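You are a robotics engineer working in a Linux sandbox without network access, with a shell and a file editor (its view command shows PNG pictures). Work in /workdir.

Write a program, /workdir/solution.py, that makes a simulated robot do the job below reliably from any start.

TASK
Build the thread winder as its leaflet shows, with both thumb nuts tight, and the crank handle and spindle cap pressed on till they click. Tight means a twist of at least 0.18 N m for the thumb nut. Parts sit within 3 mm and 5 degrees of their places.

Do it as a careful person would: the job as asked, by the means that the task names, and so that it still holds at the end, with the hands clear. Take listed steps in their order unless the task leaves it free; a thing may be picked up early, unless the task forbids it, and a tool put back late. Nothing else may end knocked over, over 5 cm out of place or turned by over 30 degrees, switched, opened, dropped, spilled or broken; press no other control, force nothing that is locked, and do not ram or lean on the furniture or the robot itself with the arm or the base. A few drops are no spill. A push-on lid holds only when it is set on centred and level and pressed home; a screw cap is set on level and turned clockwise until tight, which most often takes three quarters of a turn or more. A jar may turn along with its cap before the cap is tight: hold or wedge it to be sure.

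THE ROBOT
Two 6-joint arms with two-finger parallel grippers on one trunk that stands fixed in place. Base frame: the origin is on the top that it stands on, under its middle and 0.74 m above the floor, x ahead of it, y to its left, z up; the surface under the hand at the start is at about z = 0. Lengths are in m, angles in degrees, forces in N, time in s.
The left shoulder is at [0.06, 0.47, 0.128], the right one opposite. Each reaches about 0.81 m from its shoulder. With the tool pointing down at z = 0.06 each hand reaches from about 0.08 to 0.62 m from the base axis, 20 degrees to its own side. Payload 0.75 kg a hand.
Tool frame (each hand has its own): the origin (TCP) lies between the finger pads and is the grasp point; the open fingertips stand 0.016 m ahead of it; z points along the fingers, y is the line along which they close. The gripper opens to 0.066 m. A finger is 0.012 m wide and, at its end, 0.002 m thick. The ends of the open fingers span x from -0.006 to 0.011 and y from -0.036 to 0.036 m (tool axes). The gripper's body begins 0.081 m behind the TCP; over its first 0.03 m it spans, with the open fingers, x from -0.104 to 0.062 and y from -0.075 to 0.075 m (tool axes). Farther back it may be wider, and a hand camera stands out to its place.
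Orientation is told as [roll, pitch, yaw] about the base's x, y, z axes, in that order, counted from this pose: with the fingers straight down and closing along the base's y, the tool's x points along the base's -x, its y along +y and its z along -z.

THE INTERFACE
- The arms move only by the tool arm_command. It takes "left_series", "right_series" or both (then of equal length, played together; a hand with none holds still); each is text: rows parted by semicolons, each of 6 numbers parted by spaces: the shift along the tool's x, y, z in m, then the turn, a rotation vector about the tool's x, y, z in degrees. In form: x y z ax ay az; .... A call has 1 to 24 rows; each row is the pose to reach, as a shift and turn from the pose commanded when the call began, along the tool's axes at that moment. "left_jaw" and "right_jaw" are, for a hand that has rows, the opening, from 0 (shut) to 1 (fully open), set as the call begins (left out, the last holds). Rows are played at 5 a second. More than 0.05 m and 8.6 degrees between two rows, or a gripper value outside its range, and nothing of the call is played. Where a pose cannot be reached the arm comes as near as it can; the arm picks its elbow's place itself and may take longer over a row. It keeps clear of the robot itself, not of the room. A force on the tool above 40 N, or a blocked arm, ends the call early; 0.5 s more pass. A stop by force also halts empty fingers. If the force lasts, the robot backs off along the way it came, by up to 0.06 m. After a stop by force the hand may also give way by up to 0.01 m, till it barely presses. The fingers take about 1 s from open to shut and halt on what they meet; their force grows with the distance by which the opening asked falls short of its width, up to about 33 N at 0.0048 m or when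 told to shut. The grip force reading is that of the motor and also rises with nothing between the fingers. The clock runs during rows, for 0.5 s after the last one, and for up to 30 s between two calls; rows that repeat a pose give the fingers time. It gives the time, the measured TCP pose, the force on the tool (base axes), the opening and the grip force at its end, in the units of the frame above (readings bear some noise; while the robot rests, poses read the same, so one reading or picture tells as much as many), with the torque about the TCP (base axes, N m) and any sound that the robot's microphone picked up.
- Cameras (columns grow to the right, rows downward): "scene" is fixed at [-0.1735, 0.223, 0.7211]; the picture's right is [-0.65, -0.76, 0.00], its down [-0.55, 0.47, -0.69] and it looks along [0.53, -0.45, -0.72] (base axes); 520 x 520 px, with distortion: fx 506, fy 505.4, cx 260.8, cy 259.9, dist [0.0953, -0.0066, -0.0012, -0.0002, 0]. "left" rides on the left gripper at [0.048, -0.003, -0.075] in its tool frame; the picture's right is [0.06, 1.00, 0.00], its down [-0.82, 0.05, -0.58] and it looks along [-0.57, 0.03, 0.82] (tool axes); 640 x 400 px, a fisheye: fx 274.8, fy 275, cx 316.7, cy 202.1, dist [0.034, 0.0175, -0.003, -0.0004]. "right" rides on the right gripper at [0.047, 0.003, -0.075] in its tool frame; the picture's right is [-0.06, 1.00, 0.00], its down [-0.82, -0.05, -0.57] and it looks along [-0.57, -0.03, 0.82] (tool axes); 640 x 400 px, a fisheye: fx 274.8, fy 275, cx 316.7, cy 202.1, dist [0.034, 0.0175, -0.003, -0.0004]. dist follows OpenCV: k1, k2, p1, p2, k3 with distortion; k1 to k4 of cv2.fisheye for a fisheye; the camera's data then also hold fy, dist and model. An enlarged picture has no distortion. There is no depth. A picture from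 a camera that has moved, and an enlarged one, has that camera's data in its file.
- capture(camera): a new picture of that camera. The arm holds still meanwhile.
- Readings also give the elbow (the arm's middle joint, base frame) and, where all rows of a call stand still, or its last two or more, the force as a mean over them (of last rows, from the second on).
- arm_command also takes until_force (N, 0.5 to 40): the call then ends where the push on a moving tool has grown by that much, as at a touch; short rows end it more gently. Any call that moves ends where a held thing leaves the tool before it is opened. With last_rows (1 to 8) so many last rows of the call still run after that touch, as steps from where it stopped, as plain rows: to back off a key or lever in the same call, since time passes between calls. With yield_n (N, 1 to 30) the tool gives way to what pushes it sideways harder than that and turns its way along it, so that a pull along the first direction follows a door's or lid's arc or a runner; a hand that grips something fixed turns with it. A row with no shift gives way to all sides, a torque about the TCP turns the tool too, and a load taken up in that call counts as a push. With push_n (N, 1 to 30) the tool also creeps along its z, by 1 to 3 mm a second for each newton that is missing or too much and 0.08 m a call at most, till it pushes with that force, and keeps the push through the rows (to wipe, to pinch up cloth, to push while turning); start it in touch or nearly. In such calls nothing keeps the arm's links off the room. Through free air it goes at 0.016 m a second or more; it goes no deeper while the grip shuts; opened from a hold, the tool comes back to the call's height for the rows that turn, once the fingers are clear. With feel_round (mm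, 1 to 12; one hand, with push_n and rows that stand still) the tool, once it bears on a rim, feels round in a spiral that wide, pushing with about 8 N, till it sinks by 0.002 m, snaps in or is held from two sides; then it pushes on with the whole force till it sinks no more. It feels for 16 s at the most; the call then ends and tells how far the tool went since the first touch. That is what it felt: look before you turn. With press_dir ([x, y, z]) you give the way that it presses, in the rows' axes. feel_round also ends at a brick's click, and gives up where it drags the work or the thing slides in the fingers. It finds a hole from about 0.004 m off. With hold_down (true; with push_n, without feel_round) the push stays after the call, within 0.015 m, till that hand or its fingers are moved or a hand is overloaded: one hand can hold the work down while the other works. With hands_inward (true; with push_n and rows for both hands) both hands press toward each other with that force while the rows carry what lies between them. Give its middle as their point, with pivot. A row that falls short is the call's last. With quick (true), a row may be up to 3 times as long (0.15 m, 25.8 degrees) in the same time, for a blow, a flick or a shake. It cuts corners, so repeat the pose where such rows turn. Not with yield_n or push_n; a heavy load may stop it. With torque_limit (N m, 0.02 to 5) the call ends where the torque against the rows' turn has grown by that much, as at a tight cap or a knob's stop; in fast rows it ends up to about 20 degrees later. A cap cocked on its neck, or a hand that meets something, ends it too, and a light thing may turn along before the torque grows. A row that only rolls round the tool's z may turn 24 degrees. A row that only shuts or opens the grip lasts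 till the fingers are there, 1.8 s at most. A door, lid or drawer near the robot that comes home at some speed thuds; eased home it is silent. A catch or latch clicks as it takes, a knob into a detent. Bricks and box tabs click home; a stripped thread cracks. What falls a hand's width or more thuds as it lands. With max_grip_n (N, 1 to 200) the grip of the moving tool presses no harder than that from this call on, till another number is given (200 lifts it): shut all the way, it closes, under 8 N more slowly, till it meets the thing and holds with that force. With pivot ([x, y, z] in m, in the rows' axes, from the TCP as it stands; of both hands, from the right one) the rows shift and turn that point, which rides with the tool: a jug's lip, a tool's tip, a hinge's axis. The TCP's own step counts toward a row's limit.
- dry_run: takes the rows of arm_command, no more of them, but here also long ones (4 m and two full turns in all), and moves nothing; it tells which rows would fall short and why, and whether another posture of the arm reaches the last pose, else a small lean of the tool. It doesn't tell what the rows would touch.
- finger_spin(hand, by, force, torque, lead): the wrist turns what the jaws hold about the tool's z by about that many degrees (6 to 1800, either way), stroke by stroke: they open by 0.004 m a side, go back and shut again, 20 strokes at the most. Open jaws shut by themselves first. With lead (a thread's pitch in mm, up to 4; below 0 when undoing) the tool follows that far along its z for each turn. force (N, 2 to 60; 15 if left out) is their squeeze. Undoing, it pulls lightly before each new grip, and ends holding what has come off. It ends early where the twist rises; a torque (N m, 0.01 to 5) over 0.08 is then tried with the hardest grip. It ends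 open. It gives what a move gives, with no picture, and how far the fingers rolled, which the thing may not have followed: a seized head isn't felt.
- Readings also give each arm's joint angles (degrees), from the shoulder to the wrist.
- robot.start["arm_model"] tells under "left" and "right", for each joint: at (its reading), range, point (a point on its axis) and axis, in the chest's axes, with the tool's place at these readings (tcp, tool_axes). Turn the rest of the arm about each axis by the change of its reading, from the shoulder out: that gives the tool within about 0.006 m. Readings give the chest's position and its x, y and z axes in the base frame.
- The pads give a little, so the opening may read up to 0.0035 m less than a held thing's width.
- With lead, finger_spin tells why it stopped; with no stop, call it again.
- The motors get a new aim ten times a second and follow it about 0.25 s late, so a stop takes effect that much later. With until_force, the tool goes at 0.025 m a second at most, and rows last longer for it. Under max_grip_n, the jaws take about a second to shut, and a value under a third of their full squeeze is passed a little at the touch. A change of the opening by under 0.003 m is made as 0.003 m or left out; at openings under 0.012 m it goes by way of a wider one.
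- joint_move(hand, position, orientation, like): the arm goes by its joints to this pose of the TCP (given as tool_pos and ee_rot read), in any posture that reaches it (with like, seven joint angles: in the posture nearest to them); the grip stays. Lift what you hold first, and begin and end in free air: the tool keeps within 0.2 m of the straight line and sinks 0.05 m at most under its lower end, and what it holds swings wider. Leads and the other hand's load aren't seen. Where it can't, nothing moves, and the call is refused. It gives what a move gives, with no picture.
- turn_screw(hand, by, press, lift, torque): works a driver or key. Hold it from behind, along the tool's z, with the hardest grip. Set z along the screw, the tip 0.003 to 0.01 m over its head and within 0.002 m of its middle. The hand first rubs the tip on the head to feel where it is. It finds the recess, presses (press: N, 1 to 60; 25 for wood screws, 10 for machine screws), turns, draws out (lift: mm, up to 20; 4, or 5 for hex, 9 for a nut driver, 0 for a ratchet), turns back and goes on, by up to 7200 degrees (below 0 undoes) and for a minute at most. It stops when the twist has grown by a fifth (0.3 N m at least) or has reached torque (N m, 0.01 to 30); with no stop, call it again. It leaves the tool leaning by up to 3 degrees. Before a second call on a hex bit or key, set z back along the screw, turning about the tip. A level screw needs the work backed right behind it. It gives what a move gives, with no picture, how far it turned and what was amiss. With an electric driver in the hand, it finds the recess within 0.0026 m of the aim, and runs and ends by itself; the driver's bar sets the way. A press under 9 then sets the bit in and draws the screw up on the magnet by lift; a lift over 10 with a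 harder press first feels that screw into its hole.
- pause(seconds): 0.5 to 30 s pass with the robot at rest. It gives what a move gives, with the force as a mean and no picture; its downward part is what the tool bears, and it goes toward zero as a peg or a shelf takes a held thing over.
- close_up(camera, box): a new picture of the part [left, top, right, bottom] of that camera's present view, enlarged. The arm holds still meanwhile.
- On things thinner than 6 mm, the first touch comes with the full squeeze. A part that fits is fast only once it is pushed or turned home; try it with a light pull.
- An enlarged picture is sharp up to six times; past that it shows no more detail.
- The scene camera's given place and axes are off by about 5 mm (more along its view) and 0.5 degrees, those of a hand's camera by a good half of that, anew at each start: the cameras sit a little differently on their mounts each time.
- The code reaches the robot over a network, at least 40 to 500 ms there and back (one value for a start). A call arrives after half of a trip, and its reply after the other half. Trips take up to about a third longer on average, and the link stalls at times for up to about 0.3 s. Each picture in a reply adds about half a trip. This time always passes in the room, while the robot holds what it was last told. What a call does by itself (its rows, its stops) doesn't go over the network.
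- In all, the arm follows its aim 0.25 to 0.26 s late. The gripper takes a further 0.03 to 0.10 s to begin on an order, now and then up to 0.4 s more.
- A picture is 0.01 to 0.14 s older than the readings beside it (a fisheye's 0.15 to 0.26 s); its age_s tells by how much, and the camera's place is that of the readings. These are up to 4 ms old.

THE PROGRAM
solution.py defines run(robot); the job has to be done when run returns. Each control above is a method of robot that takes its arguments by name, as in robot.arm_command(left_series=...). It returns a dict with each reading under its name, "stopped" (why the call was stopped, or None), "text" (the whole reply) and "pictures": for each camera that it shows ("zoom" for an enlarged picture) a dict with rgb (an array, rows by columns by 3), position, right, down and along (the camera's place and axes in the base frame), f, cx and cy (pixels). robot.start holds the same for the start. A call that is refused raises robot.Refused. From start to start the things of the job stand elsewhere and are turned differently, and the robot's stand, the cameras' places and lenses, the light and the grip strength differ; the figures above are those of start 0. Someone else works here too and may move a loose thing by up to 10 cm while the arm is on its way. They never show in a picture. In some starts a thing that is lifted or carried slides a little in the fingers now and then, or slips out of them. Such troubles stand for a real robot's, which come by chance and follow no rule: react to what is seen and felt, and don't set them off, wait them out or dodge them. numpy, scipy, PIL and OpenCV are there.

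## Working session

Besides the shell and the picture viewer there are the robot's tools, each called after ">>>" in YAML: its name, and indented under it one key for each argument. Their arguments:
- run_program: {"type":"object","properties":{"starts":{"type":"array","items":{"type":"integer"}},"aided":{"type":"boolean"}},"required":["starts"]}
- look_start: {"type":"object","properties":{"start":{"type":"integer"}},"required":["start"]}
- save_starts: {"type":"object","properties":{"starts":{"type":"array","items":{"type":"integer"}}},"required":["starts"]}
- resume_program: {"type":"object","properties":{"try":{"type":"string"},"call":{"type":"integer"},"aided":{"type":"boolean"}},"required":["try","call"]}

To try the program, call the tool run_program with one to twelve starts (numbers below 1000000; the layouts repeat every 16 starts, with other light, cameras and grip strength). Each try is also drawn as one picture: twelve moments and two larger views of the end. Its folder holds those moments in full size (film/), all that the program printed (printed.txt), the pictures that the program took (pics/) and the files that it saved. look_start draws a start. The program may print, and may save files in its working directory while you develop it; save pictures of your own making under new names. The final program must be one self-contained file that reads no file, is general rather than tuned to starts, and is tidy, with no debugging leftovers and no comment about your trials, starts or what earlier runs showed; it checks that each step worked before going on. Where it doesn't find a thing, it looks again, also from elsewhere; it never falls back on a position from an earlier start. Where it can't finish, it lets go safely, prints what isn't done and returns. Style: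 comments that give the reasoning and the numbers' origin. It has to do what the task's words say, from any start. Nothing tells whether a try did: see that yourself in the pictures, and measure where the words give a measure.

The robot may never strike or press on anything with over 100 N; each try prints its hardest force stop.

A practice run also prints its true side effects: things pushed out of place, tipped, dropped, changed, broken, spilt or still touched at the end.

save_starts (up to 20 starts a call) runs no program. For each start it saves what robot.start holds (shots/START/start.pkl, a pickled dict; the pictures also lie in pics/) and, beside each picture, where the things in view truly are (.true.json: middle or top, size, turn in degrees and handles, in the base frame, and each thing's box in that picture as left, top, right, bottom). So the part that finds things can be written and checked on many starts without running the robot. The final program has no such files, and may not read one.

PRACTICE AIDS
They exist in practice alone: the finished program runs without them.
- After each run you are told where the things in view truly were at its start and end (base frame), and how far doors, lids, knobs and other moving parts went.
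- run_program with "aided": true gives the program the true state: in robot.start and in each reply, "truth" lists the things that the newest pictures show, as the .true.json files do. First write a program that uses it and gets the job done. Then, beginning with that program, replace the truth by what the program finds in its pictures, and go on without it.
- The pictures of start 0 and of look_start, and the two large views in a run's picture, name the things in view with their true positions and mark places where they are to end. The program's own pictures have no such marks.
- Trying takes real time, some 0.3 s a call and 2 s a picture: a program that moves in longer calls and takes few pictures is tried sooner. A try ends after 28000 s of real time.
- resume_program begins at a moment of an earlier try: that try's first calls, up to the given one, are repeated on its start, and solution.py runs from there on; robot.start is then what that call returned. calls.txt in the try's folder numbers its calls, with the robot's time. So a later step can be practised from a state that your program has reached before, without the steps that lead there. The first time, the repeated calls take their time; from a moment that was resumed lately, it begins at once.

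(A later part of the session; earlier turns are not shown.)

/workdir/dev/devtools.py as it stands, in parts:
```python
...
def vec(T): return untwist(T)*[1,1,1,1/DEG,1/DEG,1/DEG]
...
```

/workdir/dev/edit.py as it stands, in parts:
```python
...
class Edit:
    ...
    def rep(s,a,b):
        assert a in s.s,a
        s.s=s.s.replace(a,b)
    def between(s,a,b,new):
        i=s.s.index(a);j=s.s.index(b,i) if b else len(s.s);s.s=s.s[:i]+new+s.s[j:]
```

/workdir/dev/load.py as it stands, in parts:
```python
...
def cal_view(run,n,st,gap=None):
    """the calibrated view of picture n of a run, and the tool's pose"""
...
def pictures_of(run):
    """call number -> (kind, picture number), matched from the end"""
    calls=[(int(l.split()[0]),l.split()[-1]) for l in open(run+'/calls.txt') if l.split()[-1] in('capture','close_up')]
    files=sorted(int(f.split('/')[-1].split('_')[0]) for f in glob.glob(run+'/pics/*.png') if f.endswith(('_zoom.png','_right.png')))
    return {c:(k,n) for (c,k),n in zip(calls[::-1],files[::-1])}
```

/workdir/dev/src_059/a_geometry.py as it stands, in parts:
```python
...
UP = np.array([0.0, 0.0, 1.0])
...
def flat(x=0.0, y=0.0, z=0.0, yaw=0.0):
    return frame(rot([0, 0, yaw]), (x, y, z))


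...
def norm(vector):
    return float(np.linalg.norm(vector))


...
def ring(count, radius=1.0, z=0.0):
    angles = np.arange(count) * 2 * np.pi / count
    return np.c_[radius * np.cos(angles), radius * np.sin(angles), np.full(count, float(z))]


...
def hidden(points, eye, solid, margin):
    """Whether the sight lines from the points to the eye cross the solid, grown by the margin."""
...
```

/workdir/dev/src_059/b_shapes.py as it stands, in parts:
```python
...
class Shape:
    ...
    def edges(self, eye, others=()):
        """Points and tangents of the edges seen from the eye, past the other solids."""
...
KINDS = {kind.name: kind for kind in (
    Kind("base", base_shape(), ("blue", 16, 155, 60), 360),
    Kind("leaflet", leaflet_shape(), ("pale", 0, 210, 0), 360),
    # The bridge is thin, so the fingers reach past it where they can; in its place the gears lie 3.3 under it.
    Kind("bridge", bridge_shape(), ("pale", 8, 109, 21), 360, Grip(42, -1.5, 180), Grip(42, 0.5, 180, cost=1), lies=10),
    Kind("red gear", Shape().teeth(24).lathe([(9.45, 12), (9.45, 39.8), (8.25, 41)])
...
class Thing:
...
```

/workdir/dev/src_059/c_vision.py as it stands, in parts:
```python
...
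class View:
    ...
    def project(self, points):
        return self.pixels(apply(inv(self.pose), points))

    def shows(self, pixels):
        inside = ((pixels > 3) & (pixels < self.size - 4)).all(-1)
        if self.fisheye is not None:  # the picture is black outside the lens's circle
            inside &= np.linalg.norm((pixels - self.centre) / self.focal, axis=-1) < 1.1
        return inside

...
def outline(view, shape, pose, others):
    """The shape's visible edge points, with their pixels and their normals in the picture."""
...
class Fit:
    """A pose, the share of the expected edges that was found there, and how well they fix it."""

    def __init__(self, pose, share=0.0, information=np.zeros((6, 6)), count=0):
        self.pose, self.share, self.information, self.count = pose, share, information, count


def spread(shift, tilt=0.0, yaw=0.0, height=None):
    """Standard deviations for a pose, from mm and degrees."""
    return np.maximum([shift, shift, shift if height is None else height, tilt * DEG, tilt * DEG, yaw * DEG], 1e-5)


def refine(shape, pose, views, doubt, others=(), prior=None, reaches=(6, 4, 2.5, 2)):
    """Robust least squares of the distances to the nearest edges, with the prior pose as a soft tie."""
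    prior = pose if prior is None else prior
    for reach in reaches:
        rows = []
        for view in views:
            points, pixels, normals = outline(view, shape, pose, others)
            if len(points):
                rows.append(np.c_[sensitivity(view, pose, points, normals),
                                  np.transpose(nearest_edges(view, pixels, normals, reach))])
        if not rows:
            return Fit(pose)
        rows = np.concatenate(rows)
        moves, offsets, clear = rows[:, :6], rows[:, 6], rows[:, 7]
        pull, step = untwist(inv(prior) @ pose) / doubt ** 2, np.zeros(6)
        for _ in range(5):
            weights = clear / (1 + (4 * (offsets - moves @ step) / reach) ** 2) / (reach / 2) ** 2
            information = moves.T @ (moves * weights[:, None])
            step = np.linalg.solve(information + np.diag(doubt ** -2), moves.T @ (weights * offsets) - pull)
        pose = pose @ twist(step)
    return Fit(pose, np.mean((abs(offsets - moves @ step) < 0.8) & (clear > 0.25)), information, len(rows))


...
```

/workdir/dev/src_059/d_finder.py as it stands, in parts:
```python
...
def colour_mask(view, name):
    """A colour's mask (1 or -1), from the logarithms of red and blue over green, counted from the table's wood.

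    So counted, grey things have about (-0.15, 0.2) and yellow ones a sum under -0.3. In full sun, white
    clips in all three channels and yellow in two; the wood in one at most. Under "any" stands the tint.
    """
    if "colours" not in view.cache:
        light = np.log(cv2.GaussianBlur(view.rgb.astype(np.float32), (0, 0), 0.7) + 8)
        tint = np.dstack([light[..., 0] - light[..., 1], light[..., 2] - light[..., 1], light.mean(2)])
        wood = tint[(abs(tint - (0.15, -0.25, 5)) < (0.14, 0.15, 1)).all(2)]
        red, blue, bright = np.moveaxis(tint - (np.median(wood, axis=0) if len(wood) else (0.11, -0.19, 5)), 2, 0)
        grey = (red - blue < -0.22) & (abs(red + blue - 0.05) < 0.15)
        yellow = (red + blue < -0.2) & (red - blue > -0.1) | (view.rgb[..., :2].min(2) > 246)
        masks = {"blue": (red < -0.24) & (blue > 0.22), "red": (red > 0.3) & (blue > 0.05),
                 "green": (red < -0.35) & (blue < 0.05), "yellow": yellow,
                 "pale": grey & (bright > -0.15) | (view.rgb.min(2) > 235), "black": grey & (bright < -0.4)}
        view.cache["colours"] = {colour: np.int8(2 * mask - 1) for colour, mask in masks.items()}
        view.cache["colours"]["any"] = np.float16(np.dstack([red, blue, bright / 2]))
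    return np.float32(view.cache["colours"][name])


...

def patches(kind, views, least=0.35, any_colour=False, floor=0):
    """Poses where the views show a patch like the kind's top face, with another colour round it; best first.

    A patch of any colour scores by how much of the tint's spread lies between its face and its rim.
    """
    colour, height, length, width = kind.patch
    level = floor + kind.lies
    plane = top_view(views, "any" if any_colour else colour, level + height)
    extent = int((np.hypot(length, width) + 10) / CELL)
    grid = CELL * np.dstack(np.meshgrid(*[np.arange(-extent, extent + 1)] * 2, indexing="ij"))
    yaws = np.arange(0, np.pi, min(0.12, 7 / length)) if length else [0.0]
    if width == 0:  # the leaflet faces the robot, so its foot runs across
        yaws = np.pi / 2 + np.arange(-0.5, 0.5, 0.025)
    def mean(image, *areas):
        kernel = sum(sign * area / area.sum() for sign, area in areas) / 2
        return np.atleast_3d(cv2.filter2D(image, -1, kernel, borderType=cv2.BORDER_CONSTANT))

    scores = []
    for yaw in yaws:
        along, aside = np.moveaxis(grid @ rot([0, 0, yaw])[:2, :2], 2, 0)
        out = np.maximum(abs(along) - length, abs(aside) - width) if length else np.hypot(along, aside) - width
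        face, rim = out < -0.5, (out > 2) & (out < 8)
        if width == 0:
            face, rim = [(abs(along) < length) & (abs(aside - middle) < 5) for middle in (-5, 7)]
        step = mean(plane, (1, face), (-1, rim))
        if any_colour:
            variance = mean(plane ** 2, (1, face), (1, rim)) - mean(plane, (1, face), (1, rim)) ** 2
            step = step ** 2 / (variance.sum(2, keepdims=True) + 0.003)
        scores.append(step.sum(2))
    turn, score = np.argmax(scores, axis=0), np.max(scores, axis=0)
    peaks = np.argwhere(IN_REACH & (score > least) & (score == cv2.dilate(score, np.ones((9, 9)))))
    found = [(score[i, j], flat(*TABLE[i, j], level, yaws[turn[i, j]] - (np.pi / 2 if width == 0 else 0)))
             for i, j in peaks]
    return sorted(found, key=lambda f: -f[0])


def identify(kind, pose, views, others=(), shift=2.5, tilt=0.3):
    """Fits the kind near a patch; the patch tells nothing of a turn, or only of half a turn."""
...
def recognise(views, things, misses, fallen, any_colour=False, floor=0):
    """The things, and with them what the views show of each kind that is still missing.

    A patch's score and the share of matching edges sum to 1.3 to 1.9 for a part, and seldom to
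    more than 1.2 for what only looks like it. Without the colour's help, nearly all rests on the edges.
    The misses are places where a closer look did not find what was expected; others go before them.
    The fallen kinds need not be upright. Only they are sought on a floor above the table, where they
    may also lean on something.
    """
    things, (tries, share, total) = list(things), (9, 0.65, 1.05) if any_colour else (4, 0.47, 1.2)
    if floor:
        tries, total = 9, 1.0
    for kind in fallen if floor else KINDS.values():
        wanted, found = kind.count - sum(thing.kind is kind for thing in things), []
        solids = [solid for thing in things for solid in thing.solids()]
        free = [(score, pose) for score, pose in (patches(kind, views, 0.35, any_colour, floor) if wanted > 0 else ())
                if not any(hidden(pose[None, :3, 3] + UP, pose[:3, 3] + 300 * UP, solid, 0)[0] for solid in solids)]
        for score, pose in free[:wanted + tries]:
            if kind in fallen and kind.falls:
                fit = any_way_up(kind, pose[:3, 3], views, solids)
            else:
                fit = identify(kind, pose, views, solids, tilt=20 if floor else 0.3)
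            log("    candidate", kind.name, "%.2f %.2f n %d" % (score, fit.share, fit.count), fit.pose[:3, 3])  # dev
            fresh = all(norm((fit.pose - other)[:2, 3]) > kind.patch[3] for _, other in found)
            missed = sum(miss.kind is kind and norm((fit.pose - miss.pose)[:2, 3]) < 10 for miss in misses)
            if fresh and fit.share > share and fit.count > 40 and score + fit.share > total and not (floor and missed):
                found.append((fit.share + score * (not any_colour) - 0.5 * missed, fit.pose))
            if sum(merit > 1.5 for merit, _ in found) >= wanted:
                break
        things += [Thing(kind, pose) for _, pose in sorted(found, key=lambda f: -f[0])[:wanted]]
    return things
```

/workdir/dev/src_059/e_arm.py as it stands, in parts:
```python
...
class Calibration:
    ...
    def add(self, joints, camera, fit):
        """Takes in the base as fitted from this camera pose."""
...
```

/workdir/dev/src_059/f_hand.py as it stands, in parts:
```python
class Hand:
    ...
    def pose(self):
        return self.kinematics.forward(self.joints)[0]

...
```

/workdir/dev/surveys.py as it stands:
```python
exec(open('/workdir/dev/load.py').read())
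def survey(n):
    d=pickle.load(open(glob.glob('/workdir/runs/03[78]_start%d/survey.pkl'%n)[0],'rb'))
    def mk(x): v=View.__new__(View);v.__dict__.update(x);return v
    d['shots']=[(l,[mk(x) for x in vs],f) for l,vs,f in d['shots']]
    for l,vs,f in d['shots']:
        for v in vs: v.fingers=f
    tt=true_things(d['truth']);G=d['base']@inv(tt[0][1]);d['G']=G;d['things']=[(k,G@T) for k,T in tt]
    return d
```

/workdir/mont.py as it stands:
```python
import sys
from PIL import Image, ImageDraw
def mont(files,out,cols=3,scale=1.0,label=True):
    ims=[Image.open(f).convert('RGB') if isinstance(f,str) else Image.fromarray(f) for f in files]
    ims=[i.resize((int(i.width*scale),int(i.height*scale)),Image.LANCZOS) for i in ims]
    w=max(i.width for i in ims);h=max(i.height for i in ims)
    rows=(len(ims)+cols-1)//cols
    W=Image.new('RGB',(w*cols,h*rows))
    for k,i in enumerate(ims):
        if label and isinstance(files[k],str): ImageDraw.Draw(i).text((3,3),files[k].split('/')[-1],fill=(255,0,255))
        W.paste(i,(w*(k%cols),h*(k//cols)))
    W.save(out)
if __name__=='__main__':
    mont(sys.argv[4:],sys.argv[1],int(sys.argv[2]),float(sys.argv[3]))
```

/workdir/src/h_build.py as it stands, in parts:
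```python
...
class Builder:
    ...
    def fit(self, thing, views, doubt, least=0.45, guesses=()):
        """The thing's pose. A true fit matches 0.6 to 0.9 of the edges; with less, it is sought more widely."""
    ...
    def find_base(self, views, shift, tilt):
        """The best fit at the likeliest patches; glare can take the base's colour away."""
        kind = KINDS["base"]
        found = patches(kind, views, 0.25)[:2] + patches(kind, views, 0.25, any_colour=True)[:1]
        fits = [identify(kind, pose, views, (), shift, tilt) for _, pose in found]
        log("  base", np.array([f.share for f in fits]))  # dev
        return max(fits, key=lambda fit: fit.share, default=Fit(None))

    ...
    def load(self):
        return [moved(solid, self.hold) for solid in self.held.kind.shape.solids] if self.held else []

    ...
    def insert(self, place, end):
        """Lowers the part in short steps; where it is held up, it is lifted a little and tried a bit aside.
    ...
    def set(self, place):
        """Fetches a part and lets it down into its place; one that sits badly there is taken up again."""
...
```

```bash
cd /workdir && cat /tmp/t6.py | head -20; cat > /tmp/c1.py <<'E'
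exec(open('/workdir/dev/load.py').read())
run='runs/061_start201';st=pickle.load(open(run+'/state0.pkl','rb'))
P=pictures_of(run);cs=[c for c in sorted(P) if P[c][0]=='close_up'][1:10]
views=[cal_view(run,P[c][1],st,66)[0] for c in cs]
out=[]
for v in views:
    p=v.project(np.array([[336.,-475,62]]))[0]
    if not v.shows(p[None])[0]: continue
    x,y=p.astype(int);x0,y0=max(x-50,0),max(y-50,0)
    a=v.rgb[y0:y0+100,x0:x0+100];m=colour_mask(v,'yellow')[y0:y0+100,x0:x0+100]
    if a.shape[:2]!=(100,100): continue
    out.append(np.r_[cv2.resize(a,None,fx=3,fy=3),cv2.resize(np.dstack([np.uint8(127*(m+1))]*3),None,fx=3,fy=3)])
    ring_=v.project(ring(12,10,62)+[336,-475,0]).astype(int);o=v.project(ring(12,19,62)+[336,-475,0]).astype(int)
    print('top',np.median(v.rgb[ring_[:,1],ring_[:,0]],0),'round',np.median(v.rgb[o[:,1],o[:,0]],0),'bore',v.rgb[y,x])
cv2.imwrite('/tmp/a.png',np.concatenate(out,1)[...,::-1])
E
python3 /tmp/c1.py
```

```text
exec(open('/workdir/dev/load.py').read())
def builder(path):
    st=pickle.load(open(path,'rb'))
    class R: start=st['start']
    b=Builder(R());b.hand.__dict__.update(st['hand']);b.hand.calibration.__dict__.update(st['cal'])
    b.things=[Thing(KINDS[n],T,f) for n,T,f in st['things']];return b
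rng=np.random.default_rng(0)
for run in sorted(glob.glob('runs/049_start13[2-9]'))[:6]:
    for k,name,q in((6,'thumb nut',2),(13,'thread guide',1)):
        b=builder(f'{run}/state{k}.pkl');th=min([t for t in b.named(name) if not t.fitted],key=lambda t:t.pose[0,3]);kind=th.kind
        th.pose=kind.tipped(np.r_[th.pose[:2,3]+rng.normal(size=2)*8,0],q,rng.uniform(0,6.28));print(run,name);t=time.time()
        try:
            for _ in range(6):
                if not th.quarters: break
                g=Tipping(b.hand,th,b.others(th));th.pose=g.end@inv(g.tool)
            print('   end',vec(th.pose),'%.1f s'%(time.time()-t))
        except Trouble as e: print('   FAIL',e)
top [81. 78. 76.] round [81.  79.  76.5] bore [80 79 76]
top [247.  243.  193.5] round [225.5 186.  138. ] bore [77 45  0]
top [249.5 246.5 195.5] round [196.  158.5 100. ] bore [80 47  1]
top [245. 242. 197.] round [225.5 187.  146. ] bore [82 52 15]
top [240.5 237.  191. ] round [228.5 193.5 148.5] bore [101  59   0]
top [254.5 250.  193. ] round [246.5 223.5 176. ] bore [150  95   0]
```

View /tmp/a.png

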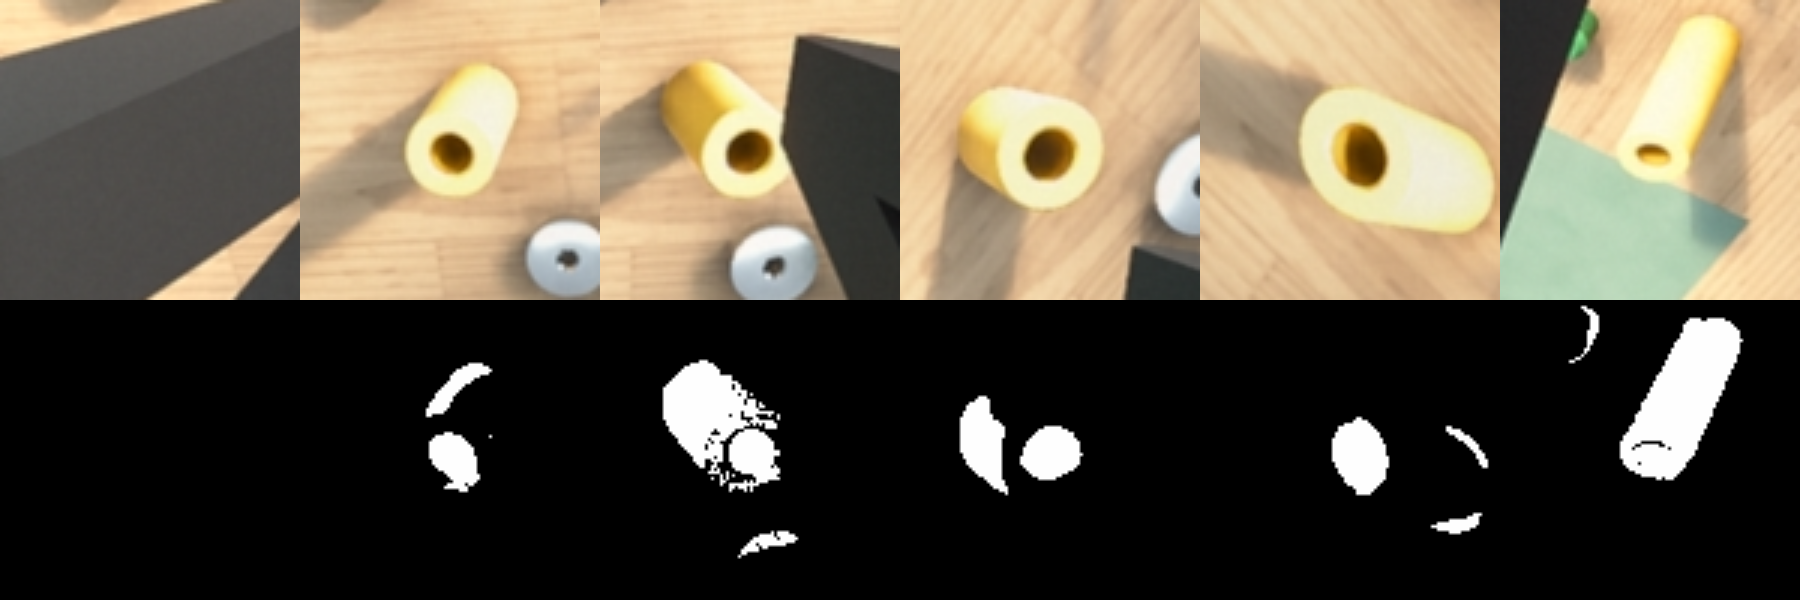

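```bash
cd /workdir && cat dev/allsurveys.py; ls -d runs/*/ | while read d; do [ -f $d/state0.pkl ] && [ -f $d/calls.txt ] && echo $d; done | cut -c6-8 | uniq -c | tr '\n' ' '; ls runs/061_start201/pics | head -12 | tr '\n' ' '
```

```text
exec(open('/workdir/dev/surveys.py').read())
def all_surveys(runs=('042','043','044','045'),old=True):
    for n in range(48,64) if old else ():
        d=survey(n);vs=[v for l,V,f in d['shots'] for v in V if v.fisheye is None]
        for v in vs: v.cache={}
        yield n,vs,d['base'],d['things']
    for run in sorted(sum([glob.glob('/workdir/runs/%s_*'%r) for r in runs],[])):
        st=pickle.load(open(run+'/state0.pkl','rb'));P=pictures_of(run)
        vs=[cal_view(run,n,st,66)[0] for c,(k,n) in sorted(P.items()) if 28<c<=st['n'] and k=='close_up']
        T=[(k,p) for k,p,f in st['things']];n=int(run.split('start')[1])
        if n==99: T.append(('white gear',flat(328.5,4.5,0,-59*DEG)))
        yield n,vs,T[0][1],T
      1 015       1 016       1 017       1 020       1 022       2 040       4 042       8 043      12 044      12 045      12 046      12 047      12 048      12 049       8 053       8 054       8 056       4 058       2 061 000_left.json 000_left.png 000_right.json 000_right.png 000_scene.json 000_scene.png 004_zoom.json 004_zoom.png 009_right.json 009_right.png 014_right.json 014_right.png 
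```

```bash
cd /workdir && python3 - <<'E'
import sys
sys.path.insert(0,'dev')
from edit import Edit
with Edit('d_finder.py') as e:
    e.rep('''    So counted, grey things have about (-0.15, 0.2) and yellow ones a sum under -0.3. In full sun, white
    clips in all three channels and yellow in two; the wood in one at most. Under "any" stands the tint.
''','''    So counted, grey things have about (-0.15, 0.2) and yellow ones a sum under -0.3. In full sun, white
    clips in all three channels and yellow in two, at 235 to 255 by the camera; the wood stays redder.
    Under "any" stands the tint.
''')
    e.rep('''        yellow = (red + blue < -0.2) & (red - blue > -0.1) | (view.rgb[..., :2].min(2) > 246)
''','''        clipped = (view.rgb[..., 1] > 228) & (tint[..., 0] < 0.045)
        yellow = (red + blue < -0.2) & (red - blue > -0.1) | clipped
''')
    e.rep('''        face, rim = out < -0.5, (out > 2) & (out < 8)
''','''        face, rim = (out < -0.5) & (out > -0.4 * width if any_colour else True), (out > 2) & (out < 8)
''')
E
cat > /tmp/c2.py <<'E'
import sys
which,part=sys.argv[1],int(sys.argv[2])
exec(open('/workdir/dev/load.py').read())
if which=='old':
    exec(open('/workdir/dev/src_059/d_finder.py').read())
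seen=set();rows=[]
runs=[r for r in sorted(glob.glob('/workdir/runs/0[4-6]*_start*'),reverse=True) if glob.glob(r+'/state0.pkl') and glob.glob(r+'/calls.txt') and int(r.split('/')[-1][:3])>=44]
todo=[]
for run in runs:
    n=int(run.split('start')[1])
    if n not in seen: seen.add(n);todo.append((n,run))
for n,run in todo[part::2]:
    st=pickle.load(open(run+'/state0.pkl','rb'));P=pictures_of(run)
    vs=[cal_view(run,k,st,66)[0] for c,(w,k) in sorted(P.items()) if 28<c<=st['n'] and w=='close_up']
    T=[(k,p) for k,p,f in st['things']]
    if n==201: T.append(('core',flat(336.2,-475.4)))
    for name,kind in KINDS.items():
        if name in('base','leaflet','rest','bridge'): continue
        for anyc in (False,True):
            if not anyc and kind.patch[0]!='yellow': continue
            c=patches(kind,vs,0.1,anyc)
            for k,p in T:
                if k!=name: continue
                hit=[(s,i) for i,(s,q) in enumerate(c) if norm((q-p)[:2,3])<6]
                rows.append((n,name,anyc,*(hit[0] if hit else (0,99))))
pickle.dump(rows,open(f'/tmp/rows_{which}{part}.pkl','wb'))
E
cat > /tmp/c3.py <<'E'
import pickle,sys,numpy as np
np.set_printoptions(precision=2,suppress=True,linewidth=200)
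R={w:sum([pickle.load(open(f'/tmp/rows_{w}{p}.pkl','rb')) for p in (0,1)],[]) for w in sys.argv[1:]}
first=R[sys.argv[1]]
for anyc in (False,True):
  for name in dict.fromkeys(r[1] for r in first if r[2]==anyc):
    for w,rows in R.items():
        x=np.array([(r[3],r[4],r[0]) for r in rows if r[1]==name and r[2]==anyc])
        print('any' if anyc else 'col',name.ljust(13),w,len(x),'score',np.percentile(x[:,0],[0,3,10,50]),'rank',np.percentile(x[:,1],[50,90,97,100]),'worst',x[np.argsort(x[:,0])[:3],2])
E
export OMP_NUM_THREADS=1; time ( (python3 /tmp/c2.py old 0; python3 /tmp/c2.py new 0) & (python3 /tmp/c2.py old 1; python3 /tmp/c2.py new 1); wait ); python3 /tmp/c3.py old new
```

```text
col spool         old 94 score [0.94 0.97 0.98 0.99] rank [0. 0. 0. 0.] worst [118. 102. 130.]
col spool         new 94 score [0.67 0.92 0.97 0.99] rank [0. 0. 0. 2.] worst [130.  91.  88.]
col core          old 94 score [0.   0.65 0.67 0.79] rank [ 1.    1.    1.21 99.  ] worst [201. 136. 168.]
col core          new 94 score [0.63 0.65 0.67 0.79] rank [1. 1. 1. 2.] worst [201. 136. 168.]
col thumb nut     old 188 score [0.92 0.93 0.93 0.95] rank [0.5 1.  1.  1. ] worst [ 82. 116. 170.]
col thumb nut     new 188 score [0.92 0.93 0.93 0.95] rank [0.5 1.  1.  1. ] worst [ 82. 116. 129.]
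col thread guide  old 94 score [0.66 0.68 0.72 0.8 ] rank [0. 0. 1. 1.] worst [124.  91. 173.]
col thread guide  new 94 score [0.67 0.71 0.73 0.81] rank [0. 0. 1. 2.] worst [187.  91. 173.]
any red gear      old 94 score [0.   0.58 0.65 0.77] rank [ 0.  0.  0. 99.] worst [154.  88. 168.]
any red gear      new 94 score [0.   0.49 0.62 0.78] rank [ 0.  0.  0. 99.] worst [154.  88. 168.]
any white gear    old 94 score [0.5  0.53 0.55 0.59] rank [1. 2. 3. 4.] worst [ 81.  78. 140.]
any white gear    new 94 score [0.43 0.51 0.53 0.58] rank [0. 1. 2. 2.] worst [ 81.  78. 140.]
any green gear    old 94 score [0.   0.   0.75 0.79] rank [ 0.  0. 99. 99.] worst [186. 138.  90.]
any green gear    new 94 score [0.   0.   0.68 0.76] rank [ 0.   0.7 99.  99. ] worst [138.  90. 132.]
any spool         old 94 score [0.38 0.55 0.67 0.73] rank [ 1.    1.    5.26 17.  ] worst [130.  91.  82.]
any spool         new 94 score [0.52 0.67 0.75 0.79] rank [1.   1.   1.21 5.  ] worst [ 91. 130.  82.]
any core          old 94 score [0.   0.   0.31 0.5 ] rank [ 6.  20.7 99.  99. ] worst [130.  82. 137.]
any core          new 94 score [0.   0.34 0.43 0.73] rank [ 0.    6.7  14.42 99.  ] worst [137. 104. 201.]
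any crank         old 94 score [0.32 0.35 0.44 0.55] rank [10. 15. 25. 28.] worst [101. 165. 117.]
any crank         new 94 score [0.3  0.33 0.43 0.54] rank [10.  14.7 20.  26. ] worst [101. 117. 165.]
any cap           old 94 score [0.84 0.87 0.88 0.9 ] rank [0.   0.   0.21 1.  ] worst [ 88. 201. 173.]
any cap           new 94 score [0.8  0.84 0.85 0.88] rank [0.  0.7 1.  1. ] worst [ 88. 201. 173.]
any thumb nut     old 188 score [0.53 0.73 0.74 0.77] rank [1. 2. 3. 9.] worst [171. 155. 123.]
any thumb nut     new 188 score [0.75 0.78 0.81 0.84] rank [1. 1. 2. 3.] worst [167. 167. 171.]
any thread guide  old 94 score [0.   0.28 0.42 0.58] rank [ 7.   15.   42.91 99.  ] worst [125. 109.  93.]
any thread guide  new 94 score [0.   0.5  0.54 0.65] rank [ 6. 10. 12. 99.] worst [125.  93.  88.]
any tension disc  old 188 score [0.43 0.54 0.63 0.68] rank [ 3.    4.    7.56 13.  ] worst [103.  87. 119.]
any tension disc  new 188 score [0.37 0.57 0.72 0.77] rank [ 1.    3.    5.56 11.  ] worst [103.  87. 119.]
any sleeve        old 188 score [0.   0.   0.52 0.58] rank [ 9. 13. 99. 99.] worst [175. 159. 141.]
any sleeve        new 188 score [0.   0.56 0.57 0.63] rank [ 8.    9.3  10.39 99.  ] worst [ 85. 122. 126.]
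real	6m55.165s
user	13m28.160s
sys	0m2.898s
```

```bash
cd /workdir && sed -i 's/clipped = (view.rgb\[..., 1\] > 228) \& (tint\[..., 0\] < 0.045)/clipped = (view.rgb[..., 1] > 228) \& (abs(tint[..., 0]) < 0.045)/' src/d_finder.py && grep -n "clipped =" src/d_finder.py && cat > dev/nine.py <<'E'
exec(open('/workdir/dev/load.py').read())
def nine_surveys():
    """(run, state index, picture numbers) of surveys from all nine lookouts"""
    out=[]
    for run in sorted(glob.glob('/workdir/runs/0[4-9]*_start*')):
        if not(glob.glob(run+'/state15.pkl') and glob.glob(run+'/calls.txt')) or int(run.split('/')[-1][:3])<44 or int(run.split('/')[-1][:3]) in (53,54,58): continue
        P=pictures_of(run);seq=[];ns=[pickle.load(open(run+f'/state{k}.pkl','rb'))['n'] for k in range(16) if glob.glob(run+f'/state{k}.pkl')]
        if len(ns)<16: continue
        for c,(w,k) in sorted(P.items())+[(9999,('end',0))]:
            j=json.load(open(glob.glob(f'{run}/pics/{k:03d}_*.json')[0])) if w=='close_up' else None
            if j and c>28 and j['position'][2]>0.28 and j['f']<520: seq.append((c,k))
            else:
                if len(seq)>=8: out.append((run,sum(n<seq[0][0] for n in ns)-1,[k for c,k in seq[:9]]))
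                seq=[]
    return out
def survey_of(run,K,pics):
    a,b=[pickle.load(open(run+f'/state{k}.pkl','rb')) for k in (max(K,0),K+1)]
    vs=[cal_view(run,k,a,66)[0] for k in pics]
    things=[Thing(KINDS[n],T,f) for n,T,f in a['things'] if f]+[Thing(KINDS[n],T,f) for n,T,f in b['things'] if not f]
    return vs,things
E
python3 - <<'E'
exec(open('/workdir/dev/nine.py').read())
S=nine_surveys();pickle.dump(S,open('/tmp/nine.pkl','wb'));print(len(S),[(r.split('/')[-1],K,len(p)) for r,K,p in S])
E
```

```text
22:        clipped = (view.rgb[..., 1] > 228) & (abs(tint[..., 0]) < 0.045)
61 [('044_start78', 4, 9), ('044_start79', 12, 9), ('044_start81', 0, 9), ('044_start82', 7, 9), ('044_start84', 3, 9), ('044_start85', -1, 9), ('044_start85', 12, 9), ('044_start86', 7, 9), ('045_start101', -1, 9), ('045_start91', 4, 9), ('045_start91', 5, 9), ('045_start93', 6, 9), ('045_start96', 9, 9), ('045_start98', 0, 9), ('046_start104', 2, 9), ('046_start104', 13, 9), ('046_start105', 5, 9), ('046_start105', 6, 9), ('046_start108', 13, 9), ('047_start112', 9, 9), ('047_start117', -1, 9), ('047_start117', 4, 9), ('047_start118', 1, 9), ('047_start118', 4, 9), ('047_start118', 5, 9), ('047_start118', 13, 9), ('047_start119', 9, 9), ('047_start119', 13, 9), ('047_start120', 5, 9), ('047_start120', 11, 9), ('047_start99', 5, 9), ('048_start82', 2, 9), ('049_start130', 0, 9), ('049_start133', -1, 9), ('049_start137', 7, 9), ('049_start138', 13, 9), ('049_start141', 0, 9), ('056_start170', -1, 9), ('056_start170', 6, 9), ('056_start170', 13, 9), ('056_start171', 6, 9), ('056_start171', 13, 9), ('056_start172', 4, 9), ('056_start172', 6, 9), ('056_start172', 12, 9), ('056_start172', 13, 9), ('056_start172', 13, 9), ('056_start174', 6, 9), ('056_start174', 13, 9), ('056_start175',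 0, 9), ('056_start175', 6, 9), ('056_start175', 6, 9), ('056_start175', 6, 9), ('056_start175', 13, 9), ('056_start176', 6, 9), ('056_start176', 13, 9), ('061_start201', -1, 9), ('061_start201', 7, 9), ('061_start201', 8, 9), ('061_start201', 8, 9), ('061_start201', 8, 9)]
```

```bash
cd /workdir && cat > /tmp/c4.py <<'E'
import sys
part=int(sys.argv[1])
exec(open('/workdir/dev/nine.py').read())
S=pickle.load(open('/tmp/nine.pkl','rb'));seen=set();todo=[]
for run,K,pics in S:
    if run not in seen and K<9: seen.add(run);todo.append((run,K,pics))
rows=[];t0=time.time()
for run,K,pics in todo[::-1][part::2]:
    if time.time()-t0>480: break
    vs,things=survey_of(run,K,pics)
    if 'start201' in run and not any(t.kind.name=='core' for t in things): things.append(Thing(KINDS['core'],flat(336.2,-475.4)))
    for name,kind in KINDS.items():
        if name in('base','leaflet','rest','bridge'): continue
        own=[t for t in things if t.kind is kind and not t.fitted]
        solids=[s for t in things if t not in own for s in t.solids()]
        free=[(sc,p) for sc,p in patches(kind,vs,0.35,True) if not any(hidden(p[None,:3,3]+UP,p[:3,3]+300*UP,s,0)[0] for s in solids)]
        for rank,(sc,p) in enumerate(free[:10]):
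            f=identify(kind,p,vs,solids);nv=sum(len(outline(v,kind.shape,f.pose,solids)[0])>20 for v in vs)
            true=any(norm((f.pose-t.pose)[:2,3])<6 for t in own)
            rows.append((run.split('/')[-1],name,true,rank,sc,f.share,f.count,nv,*f.pose[:2,3]))
    pickle.dump(rows,open(f'/tmp/any{part}.pkl','wb'))
E
export OMP_NUM_THREADS=1; python3 /tmp/c4.py 0 & python3 /tmp/c4.py 1; wait; python3 - <<'E'
import pickle,numpy as np
np.set_printoptions(precision=2,suppress=True,linewidth=200)
R=sum([pickle.load(open(f'/tmp/any{p}.pkl','rb')) for p in (0,1)],[]);print(len({r[0] for r in R}),'surveys')
for name in dict.fromkeys(r[1] for r in R):
    T=np.array([r[3:8] for r in R if r[1]==name and r[2]]);F=[r for r in R if r[1]==name and not r[2]]
    if len(T): print(name.ljust(13),'true',len(T),'share',np.percentile(T[:,2],[0,10,50]),'views',np.percentile(T[:,4],[0,10,50]),'rank',T[:,0].max())
    print('      false by views',[ (v,round(float(max([r[5] for r in F if r[7]==v or v==4 and r[7]>4],default=0)),2)) for v in (1,2,3,4)], [(r[0][4:],round(float(r[5]),2),r[7],int(r[8]),int(r[9])) for r in sorted(F,key=lambda r:-r[5]*(r[7]>1))[:2]])
E
```

```text
14 surveys
red gear      true 3 share [0.59 0.6  0.67] views [4. 4. 4.] rank 0.0
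      false by views [(1, 0.0), (2, 0.0), (3, 0.72), (4, 0.86)] [('start141', 0.86, 4, 240, 32), ('start175', 0.72, 3, 187, 64)]
white gear    true 6 share [0.6  0.6  0.64] views [4.  4.5 5. ] rank 0.0
      false by views [(1, 0.34), (2, 0.39), (3, 0.0), (4, 0.71)] [('start82', 0.71, 4, 328, 52), ('start82', 0.39, 2, 296, 129)]
green gear    true 6 share [0.56 0.58 0.62] views [3.  3.5 4.5] rank 0.0
      false by views [(1, 0.57), (2, 0.47), (3, 0.0), (4, 0.35)] [('start176', 0.47, 2, 379, 143), ('start201', 0.46, 2, 370, 150)]
spool         true 14 share [0.48 0.51 0.6 ] views [5. 5. 5.] rank 3.0
      false by views [(1, 0.62), (2, 0.56), (3, 0.51), (4, 0.34)] [('start82', 0.56, 2, 337, 85), ('start170', 0.55, 2, 321, 148)]
core          true 13 share [0.47 0.5  0.56] views [5. 5. 5.] rank 8.0
      false by views [(1, 0.75), (2, 0.65), (3, 0.35), (4, 0.39)] [('start171', 0.65, 2, 358, 104), ('start176', 0.65, 2, 357, 104)]
crank         true 13 share [0.56 0.58 0.67] views [5. 5. 5.] rank 3.0
      false by views [(1, 0.59), (2, 0.56), (3, 0.11), (4, 0.48)] [('start176', 0.56, 2, 380, 142), ('start201', 0.54, 2, 370, 152)]
cap           true 14 share [0.61 0.61 0.66] views [3. 5. 5.] rank 0.0
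      false by views [(1, 0.64), (2, 0.55), (3, 0.4), (4, 0.55)] [('start99', 0.55, 5, 354, -222), ('start99', 0.55, 2, 369, 151)]
thumb nut     true 23 share [0.63 0.65 0.72] views [5. 5. 6.] rank 2.0
      false by views [(1, 0.74), (2, 0.61), (3, 0.42), (4, 0.76)] [('start137', 0.76, 6, 420, -107), ('start141', 0.61, 2, 375, 142)]
thread guide  true 14 share [0.58 0.6  0.66] views [5. 5. 5.] rank 2.0
      false by views [(1, 0.61), (2, 0.58), (3, 0.43), (4, 0.44)] [('start176', 0.58, 2, 357, 112), ('start99', 0.58, 2, 371, 146)]
tension disc  true 28 share [0.49 0.55 0.65] views [5. 5. 6.] rank 3.0
      false by views [(1, 0.83), (2, 0.73), (3, 0.36), (4, 0.4)] [('start141', 0.73, 2, 376, 148), ('start99', 0.66, 2, 372, 148)]
sleeve        true 14 share [0.52 0.55 0.69] views [3. 3. 5.] rank 3.0
      false by views [(1, 0.61), (2, 0.58), (3, 0.44), (4, 0.55)] [('start172', 0.58, 2, 348, 120), ('start99', 0.58, 2, 372, 150)]
```

```bash
cd /workdir && python3 - <<'E'
import sys
sys.path.insert(0,'dev')
from edit import Edit
with Edit('c_vision.py') as e:
    e.rep('''    """A pose, the share of the expected edges that was found there, and how well they fix it."""

    def __init__(self, pose, share=0.0, information=np.zeros((6, 6)), count=0):
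        self.pose, self.share, self.information, self.count = pose, share, information, count
''','''    """A pose, the share of the expected edges that was found there, and how well they fix it.

    The counts tell how many edge points were expected in each view.
    """

    def __init__(self, pose, share=0.0, information=np.zeros((6, 6)), counts=()):
        self.pose, self.share, self.information = pose, share, information
        self.count, self.views = sum(counts), sum(count > 20 for count in counts)
''')
    e.rep("        rows = np.concatenate(rows)\n","        rows, counts = np.concatenate(rows), [len(row) for row in rows]\n")
    e.rep("information, len(rows))","information, counts)")
with Edit('d_finder.py') as e:
    e.rep('''    A patch of any colour scores by how much of the tint's spread lies between its face and its rim.
''','''    A patch of any colour scores by how much of the tint's spread lies between its face and its rim;
    the face's middle is then left out, since a bore or a hub has a tint of its own.
''')
    e.between('''    A patch's score and the share of matching edges sum''','''    for kind in fallen if floor''','''    A patch's score and the share of matching edges sum to 1.3 to 1.9 for a part, and seldom to more
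    than 1.2 for what only looks like it. Without the colour's help, three views have to agree on half
    of the edges; in one or two, many a thing passes for a part. The fallen kinds need not be upright.
    Only they are sought on a floor above the table, where they may also lean on something.
    The misses are places where a closer look did not find what was expected; only the colour's
    help brings them up again, and others go before them.
    """
    things, last_resort = list(things), any_colour or floor > 0
    share, total, seen = (0.5, 0, 3) if any_colour else (0.47, 1.0 if floor else 1.2, 1)
''')
    e.rep("free[:wanted + tries]","free[:wanted + (9 if last_resort else 4)]")
    e.rep('''            if fresh and fit.share > share and fit.count > 40 and score + fit.share > total and not (floor and missed):
''','''            fits = fit.share > share and score + fit.share > total and fit.count > 40 and fit.views >= seen
            if fresh and fits and not (last_resort and missed):
''')
E
sed -n '/^def recognise/,/^    return things/p' src/d_finder.py
cat > /tmp/c5.py <<'E'
import sys
part=int(sys.argv[1])
exec(open('/workdir/dev/nine.py').read())
def log(*a): pass
S=pickle.load(open('/tmp/nine.pkl','rb'));seen=set();todo=[]
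for run,K,pics in S:
    if run not in seen or '201' in run: seen.add(run);todo.append((run,K,pics))
t0=time.time()
for run,K,pics in todo[::-1][part::2]:
    if time.time()-t0>470: break
    vs,things=survey_of(run,K,pics)
    if 'start201' in run and not any(t.kind.name=='core' for t in things): things.append(Thing(KINDS['core'],flat(336.2,-475.4)))
    known=[t for t in things if t.fitted or not t.kind.count];out=[]
    for anyc in (False,True):
        got=recognise(vs,known,[],set(),anyc)[len(known):]
        wrong=[(t.kind.name,*t.pose[:2,3].round()) for t in got if not any(o.kind is t.kind and norm((o.pose-t.pose)[:2,3])<8 for o in things)]
        miss=[t.kind.name for t in things if t not in known and not any(o.kind is t.kind and norm((o.pose-t.pose)[:2,3])<8 for o in got)]
        out.append(('any' if anyc else 'col',len(got),'extra',[(a,int(b),int(c)) for a,b,c in wrong],'miss',miss))
    print(run.split('/')[-1],K,out,flush=True)
E
export OMP_NUM_THREADS=1; python3 /tmp/c5.py 0 > /tmp/o0 & python3 /tmp/c5.py 1 > /tmp/o1; wait; cat /tmp/o0 /tmp/o1 | tr -d "'"
```

```text
def recognise(views, things, misses, fallen, any_colour=False, floor=0):
    """The things, and with them what the views show of each kind that is still missing.

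    A patch's score and the share of matching edges sum to 1.3 to 1.9 for a part, and seldom to more
    than 1.2 for what only looks like it. Without the colour's help, three views have to agree on half
    of the edges; in one or two, many a thing passes for a part. The fallen kinds need not be upright.
    Only they are sought on a floor above the table, where they may also lean on something.
    The misses are places where a closer look did not find what was expected; only the colour's
    help brings them up again, and others go before them.
    """
    things, last_resort = list(things), any_colour or floor > 0
    share, total, seen = (0.5, 0, 3) if any_colour else (0.47, 1.0 if floor else 1.2, 1)
    for kind in fallen if floor else KINDS.values():
        wanted, found = kind.count - sum(thing.kind is kind for thing in things), []
        solids = [solid for thing in things for solid in thing.solids()]
        free = [(score, pose) for score, pose in (patches(kind, views, 0.35, any_colour, floor) if wanted > 0 else ())
                if not any(hidden(pose[None, :3, 3] + UP, pose[:3, 3] + 300 * UP, solid, 0)[0] for solid in solids)]
        for score, pose in free[:wanted + (9 if last_resort else 4)]:
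            if kind in fallen and kind.falls:
                fit = any_way_up(kind, pose[:3, 3], views, solids)
            else:
                fit = identify(kind, pose, views, solids, tilt=20 if floor else 0.3)
            log("    candidate", kind.name, "%.2f %.2f n %d" % (score, fit.share, fit.count), fit.pose[:3, 3])  # dev
            fresh = all(norm((fit.pose - other)[:2, 3]) > kind.patch[3] for _, other in found)
            missed = sum(miss.kind is kind and norm((fit.pose - miss.pose)[:2, 3]) < 10 for miss in misses)
            fits = fit.share > share and score + fit.share > total and fit.count > 40 and fit.views >= seen
            if fresh and fits and not (last_resort and missed):
                found.append((fit.share + score * (not any_colour) - 0.5 * missed, fit.pose))
            if sum(merit > 1.5 for merit, _ in found) >= wanted:
                break
        things += [Thing(kind, pose) for _, pose in sorted(found, key=lambda f: -f[0])[:wanted]]
    return things
Still running in the background as job /tmp/bash_jobs.1000/0843af09b151 (pid 6380).
```

```bash
cat /tmp/o0 /tmp/o1 | tr -d "'"; cat /tmp/bash_jobs.1000/0843af09b151/stderr | tail -5
```

```text
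061_start201 8 [(col, 7, extra, [], miss, [core]), (any, 7, extra, [], miss, [core])]
061_start201 8 [(col, 7, extra, [], miss, [core]), (any, 7, extra, [], miss, [core])]
061_start201 -1 [(col, 15, extra, [], miss, [core]), (any, 14, extra, [], miss, [crank, core])]
056_start175 0 [(col, 16, extra, [(red gear, 187, 65)], miss, []), (any, 16, extra, [(red gear, 187, 65)], miss, [])]
061_start201 8 [(col, 7, extra, [], miss, [core]), (any, 7, extra, [], miss, [core])]
061_start201 7 [(col, 8, extra, [(thumb nut, 447, -124)], miss, [core]), (any, 8, extra, [(thumb nut, 447, -124)], miss, [core])]
056_start176 6 [(col, 9, extra, [], miss, []), (any, 8, extra, [(thumb nut, 461, -274)], miss, [spool, tension disc])]
056_start174 6 [(col, 10, extra, [(thumb nut, 442, -20)], miss, []), (any, 10, extra, [(thumb nut, 442, -20)], miss, [])]
```

```bash
cd /workdir && cat > /tmp/c6.py <<'E'
exec(open('/workdir/dev/nine.py').read())
S=[s for s in pickle.load(open('/tmp/nine.pkl','rb')) if '201' in s[0]]
for run,K,pics in S[:2]:
    vs,things=survey_of(run,K,pics);known=[t for t in things if t.kind.name!='core']
    for anyc in (False,True):
        print(K,anyc,[(round(float(s),2),p[:2,3]) for s,p in patches(KINDS['core'],vs,0.1,anyc) if norm(p[:2,3]-(336,-475))<15])
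        recognise(vs,known,[],set(),anyc)
    sol=[s for t in known for s in t.solids()]
    f=identify(KINDS['core'],flat(336,-475),vs,sol);print('direct',f.share,f.count,f.views,vec(f.pose),[round(float(refine(KINDS['core'].shape,f.pose,[v],spread(1,.3,0,1),sol).share),2) for v in vs])
E
python3 /tmp/c6.py
```

```text
-1 False [(0.63, array([ 334., -476.]))]
    candidate core 0.63 0.52 n 932 [ 336.55 -475.58   -1.84]
    candidate core 0.43 0.09 n 192 [110.95 123.76  -0.85]
    candidate core 0.42 0.08 n 206 [89.02 28.6  -0.18]
    candidate core 0.41 0.14 n 216 [  93.08 -213.98    1.36]
    candidate core 0.41 0.05 n 185 [90.57 56.    0.09]
-1 True [(0.31, array([ 336., -474.]))]
    candidate core 0.77 0.59 n 186 [347.71 176.68  -0.31]
    candidate core 0.65 0.64 n 209 [349.37 113.03  -0.54]
    candidate core 0.55 0.31 n 794 [370.06  29.72  -3.02]
    candidate core 0.52 0.41 n 367 [409.21 173.25  -0.94]
    candidate core 0.50 0.42 n 185 [363.46 207.94   0.14]
    candidate core 0.45 0.25 n 194 [228.03 153.47  -0.96]
    candidate core 0.44 0.27 n 885 [ 422.87 -205.25    0.43]
    candidate core 0.42 0.30 n 722 [ 412.63 -269.02   -1.16]
    candidate core 0.41 0.28 n 1135 [ 413.78 -150.45    0.87]
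    candidate core 0.37 0.34 n 382 [281.79 154.51   0.29]
direct 0.5139484978540773 932 5 [ 336.56 -475.57   -1.92    0.03   -0.09    0.  ] [0.0, 0.0, 0.0, 0.61, 0.69, 0.69, 0.65, 0.64, 0.0]
7 False [(0.53, array([ 334., -476.]))]
    candidate core 0.53 0.49 n 924 [ 336.68 -475.61   -1.39]
    candidate core 0.49 0.09 n 199 [89.92 49.69 -0.73]
    candidate core 0.43 0.11 n 212 [  92.6  -211.1     0.82]
    candidate core 0.42 0.11 n 192 [110.47 123.63  -0.9 ]
    candidate core 0.38 0.11 n 194 [108.42  88.41  -0.32]
    candidate thumb nut 0.96 0.81 n 634 [ 447.16 -123.51    0.4 ]
7 True [(0.32, array([ 336., -474.]))]
    candidate core 0.78 0.63 n 186 [347.57 176.67  -0.24]
    candidate core 0.66 0.65 n 210 [349.38 112.97  -0.52]
    candidate core 0.52 0.43 n 368 [410.39 171.85  -0.09]
    candidate core 0.51 0.28 n 1101 [ 416.54 -138.01   -0.62]
    candidate core 0.50 0.39 n 185 [363.61 207.69   0.05]
    candidate core 0.43 0.30 n 194 [228.22 154.05  -0.96]
    candidate core 0.42 0.31 n 807 [ 412.27 -269.13   -0.94]
    candidate core 0.37 0.30 n 383 [281.73 153.26   0.04]
    candidate core 0.35 0.26 n 382 [278.53 104.12  -0.66]
    candidate thumb nut 0.89 0.50 n 244 [371.27 151.73  -0.87]
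    candidate thumb nut 0.87 0.81 n 634 [ 447.16 -123.51    0.4 ]
    candidate thumb nut 0.49 0.49 n 136 [356.13 196.34   0.86]
    candidate thumb nut 0.41 0.28 n 661 [ 388.17 -575.51   -2.48]
direct 0.49242424242424243 924 5 [ 336.69 -475.61   -1.32    0.01   -0.1     0.  ] [0.0, 0.0, 0.0, 0.63, 0.71, 0.71, 0.66, 0.64, 0.0]
```

```bash
cd /workdir && python3 - <<'E'
import sys
sys.path.insert(0,'dev')
from edit import Edit
with Edit('d_finder.py') as e:
    e.between('''    A patch's score and the share of matching edges sum''','''    for kind in fallen if floor''','''    A fit counts where three views agree on nearly half of its edges. In one or two views many a thing
    passes for a part, so the colour has to help: the patch's score and the share of matching edges sum
    to 1.3 to 1.9 for a part, and seldom to more than 1.2 for what only looks like it.
    The fallen kinds need not be upright. Only they are sought on a floor above the table, where they
    may also lean on something. The misses are places where a closer look did not find what was expected.
    """
    things, (tries, total) = list(things), (24, np.inf) if any_colour else (9, 1.0) if floor else (4, 1.2)
''')
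    e.rep("free[:wanted + (9 if last_resort else 4)]","free[:wanted + tries]")
    e.rep("patches(kind, views, 0.35, any_colour, floor)","patches(kind, views, any_colour, floor)")
    e.rep('''            fits = fit.share > share and score + fit.share > total and fit.count > 40 and fit.views >= seen
            if fresh and fits and not (last_resort and missed):
''','''            likely = fit.views >= 3 or score + fit.share > total
            if fresh and likely and fit.share > 0.46 and fit.count > 40 and not (missed and (any_colour or floor)):
''')
    e.rep("def patches(kind, views, least=0.35, any_colour=False, floor=0):","def patches(kind, views, any_colour=False, floor=0):")
    e.rep("(score > least)","(score > 0.25)")
with Edit('h_build.py') as e:
    e.rep("patches(kind, views, 0.25)[:2] + patches(kind, views, 0.25, any_colour=True)[:1]","patches(kind, views)[:2] + patches(kind, views, any_colour=True)[:1]")
E
cat > /tmp/c7.py <<'E'
# colour mode on first surveys (5 views) and nine-view surveys: what is found, and what would be taken if the true part were absent
import sys
part=int(sys.argv[1])
exec(open('/workdir/dev/nine.py').read())
def log(*a): pass
S=pickle.load(open('/tmp/nine.pkl','rb'));seen=set();todo=[]
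for run,K,pics in S:
    if run not in seen or '201' in run: seen.add(run);todo.append((run,K,pics))
t0=time.time()
for run,K,pics in todo[::-1][part::2]:
    if time.time()-t0>900: break
    vs,things=survey_of(run,K,pics)
    if 'start201' in run and not any(t.kind.name=='core' for t in things): things.append(Thing(KINDS['core'],flat(336.2,-475.4)))
    known=[t for t in things if t.fitted or not t.kind.count];out=[]
    got=recognise(vs,known,[],set())
    wrong=[(t.kind.name,*t.pose[:2,3].round()) for t in got if not any(o.kind is t.kind and norm((o.pose-t.pose)[:2,3])<8 for o in things)]
    miss=[t.kind.name for t in things if t not in known and not any(o.kind is t.kind and norm((o.pose-t.pose)[:2,3])<8 for o in got)]
    # one more of each falling kind is wanted than there is
    ghosts=[]
    for name in('bridge','thumb nut','tension disc','thread guide'):
        kind=KINDS[name];kind.count+=1
        for anyc,fl in((False,0),(True,0)) if len(out)==0 else ():
            g=[t for t in recognise(vs,got,[],set(),anyc,fl)[len(got):] if t.kind is kind]
            ghosts+=[(name,anyc,*map(int,t.pose[:2,3])) for t in g]
        kind.count-=1
    print(run.split('/')[-1],K,len(got),'extra',[(a,int(b),int(c)) for a,b,c in wrong],'miss',miss,'ghosts',ghosts,'%.0f'%(time.time()-t0),flush=True)
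E
export OMP_NUM_THREADS=1; (python3 /tmp/c7.py 0 > /tmp/o0 2>&1 & python3 /tmp/c7.py 1 > /tmp/o1 2>&1 &) ; sleep 560; cat /tmp/o0 /tmp/o1 | tr -d "'"
```

```text
061_start201 8 18 extra [] miss [] ghosts [] 200
061_start201 8 18 extra [] miss [] ghosts [] 417
061_start201 8 18 extra [] miss [] ghosts [] 208
061_start201 7 18 extra [(core, 337, -476), (thumb nut, 447, -124)] miss [core] ghosts [] 410
```

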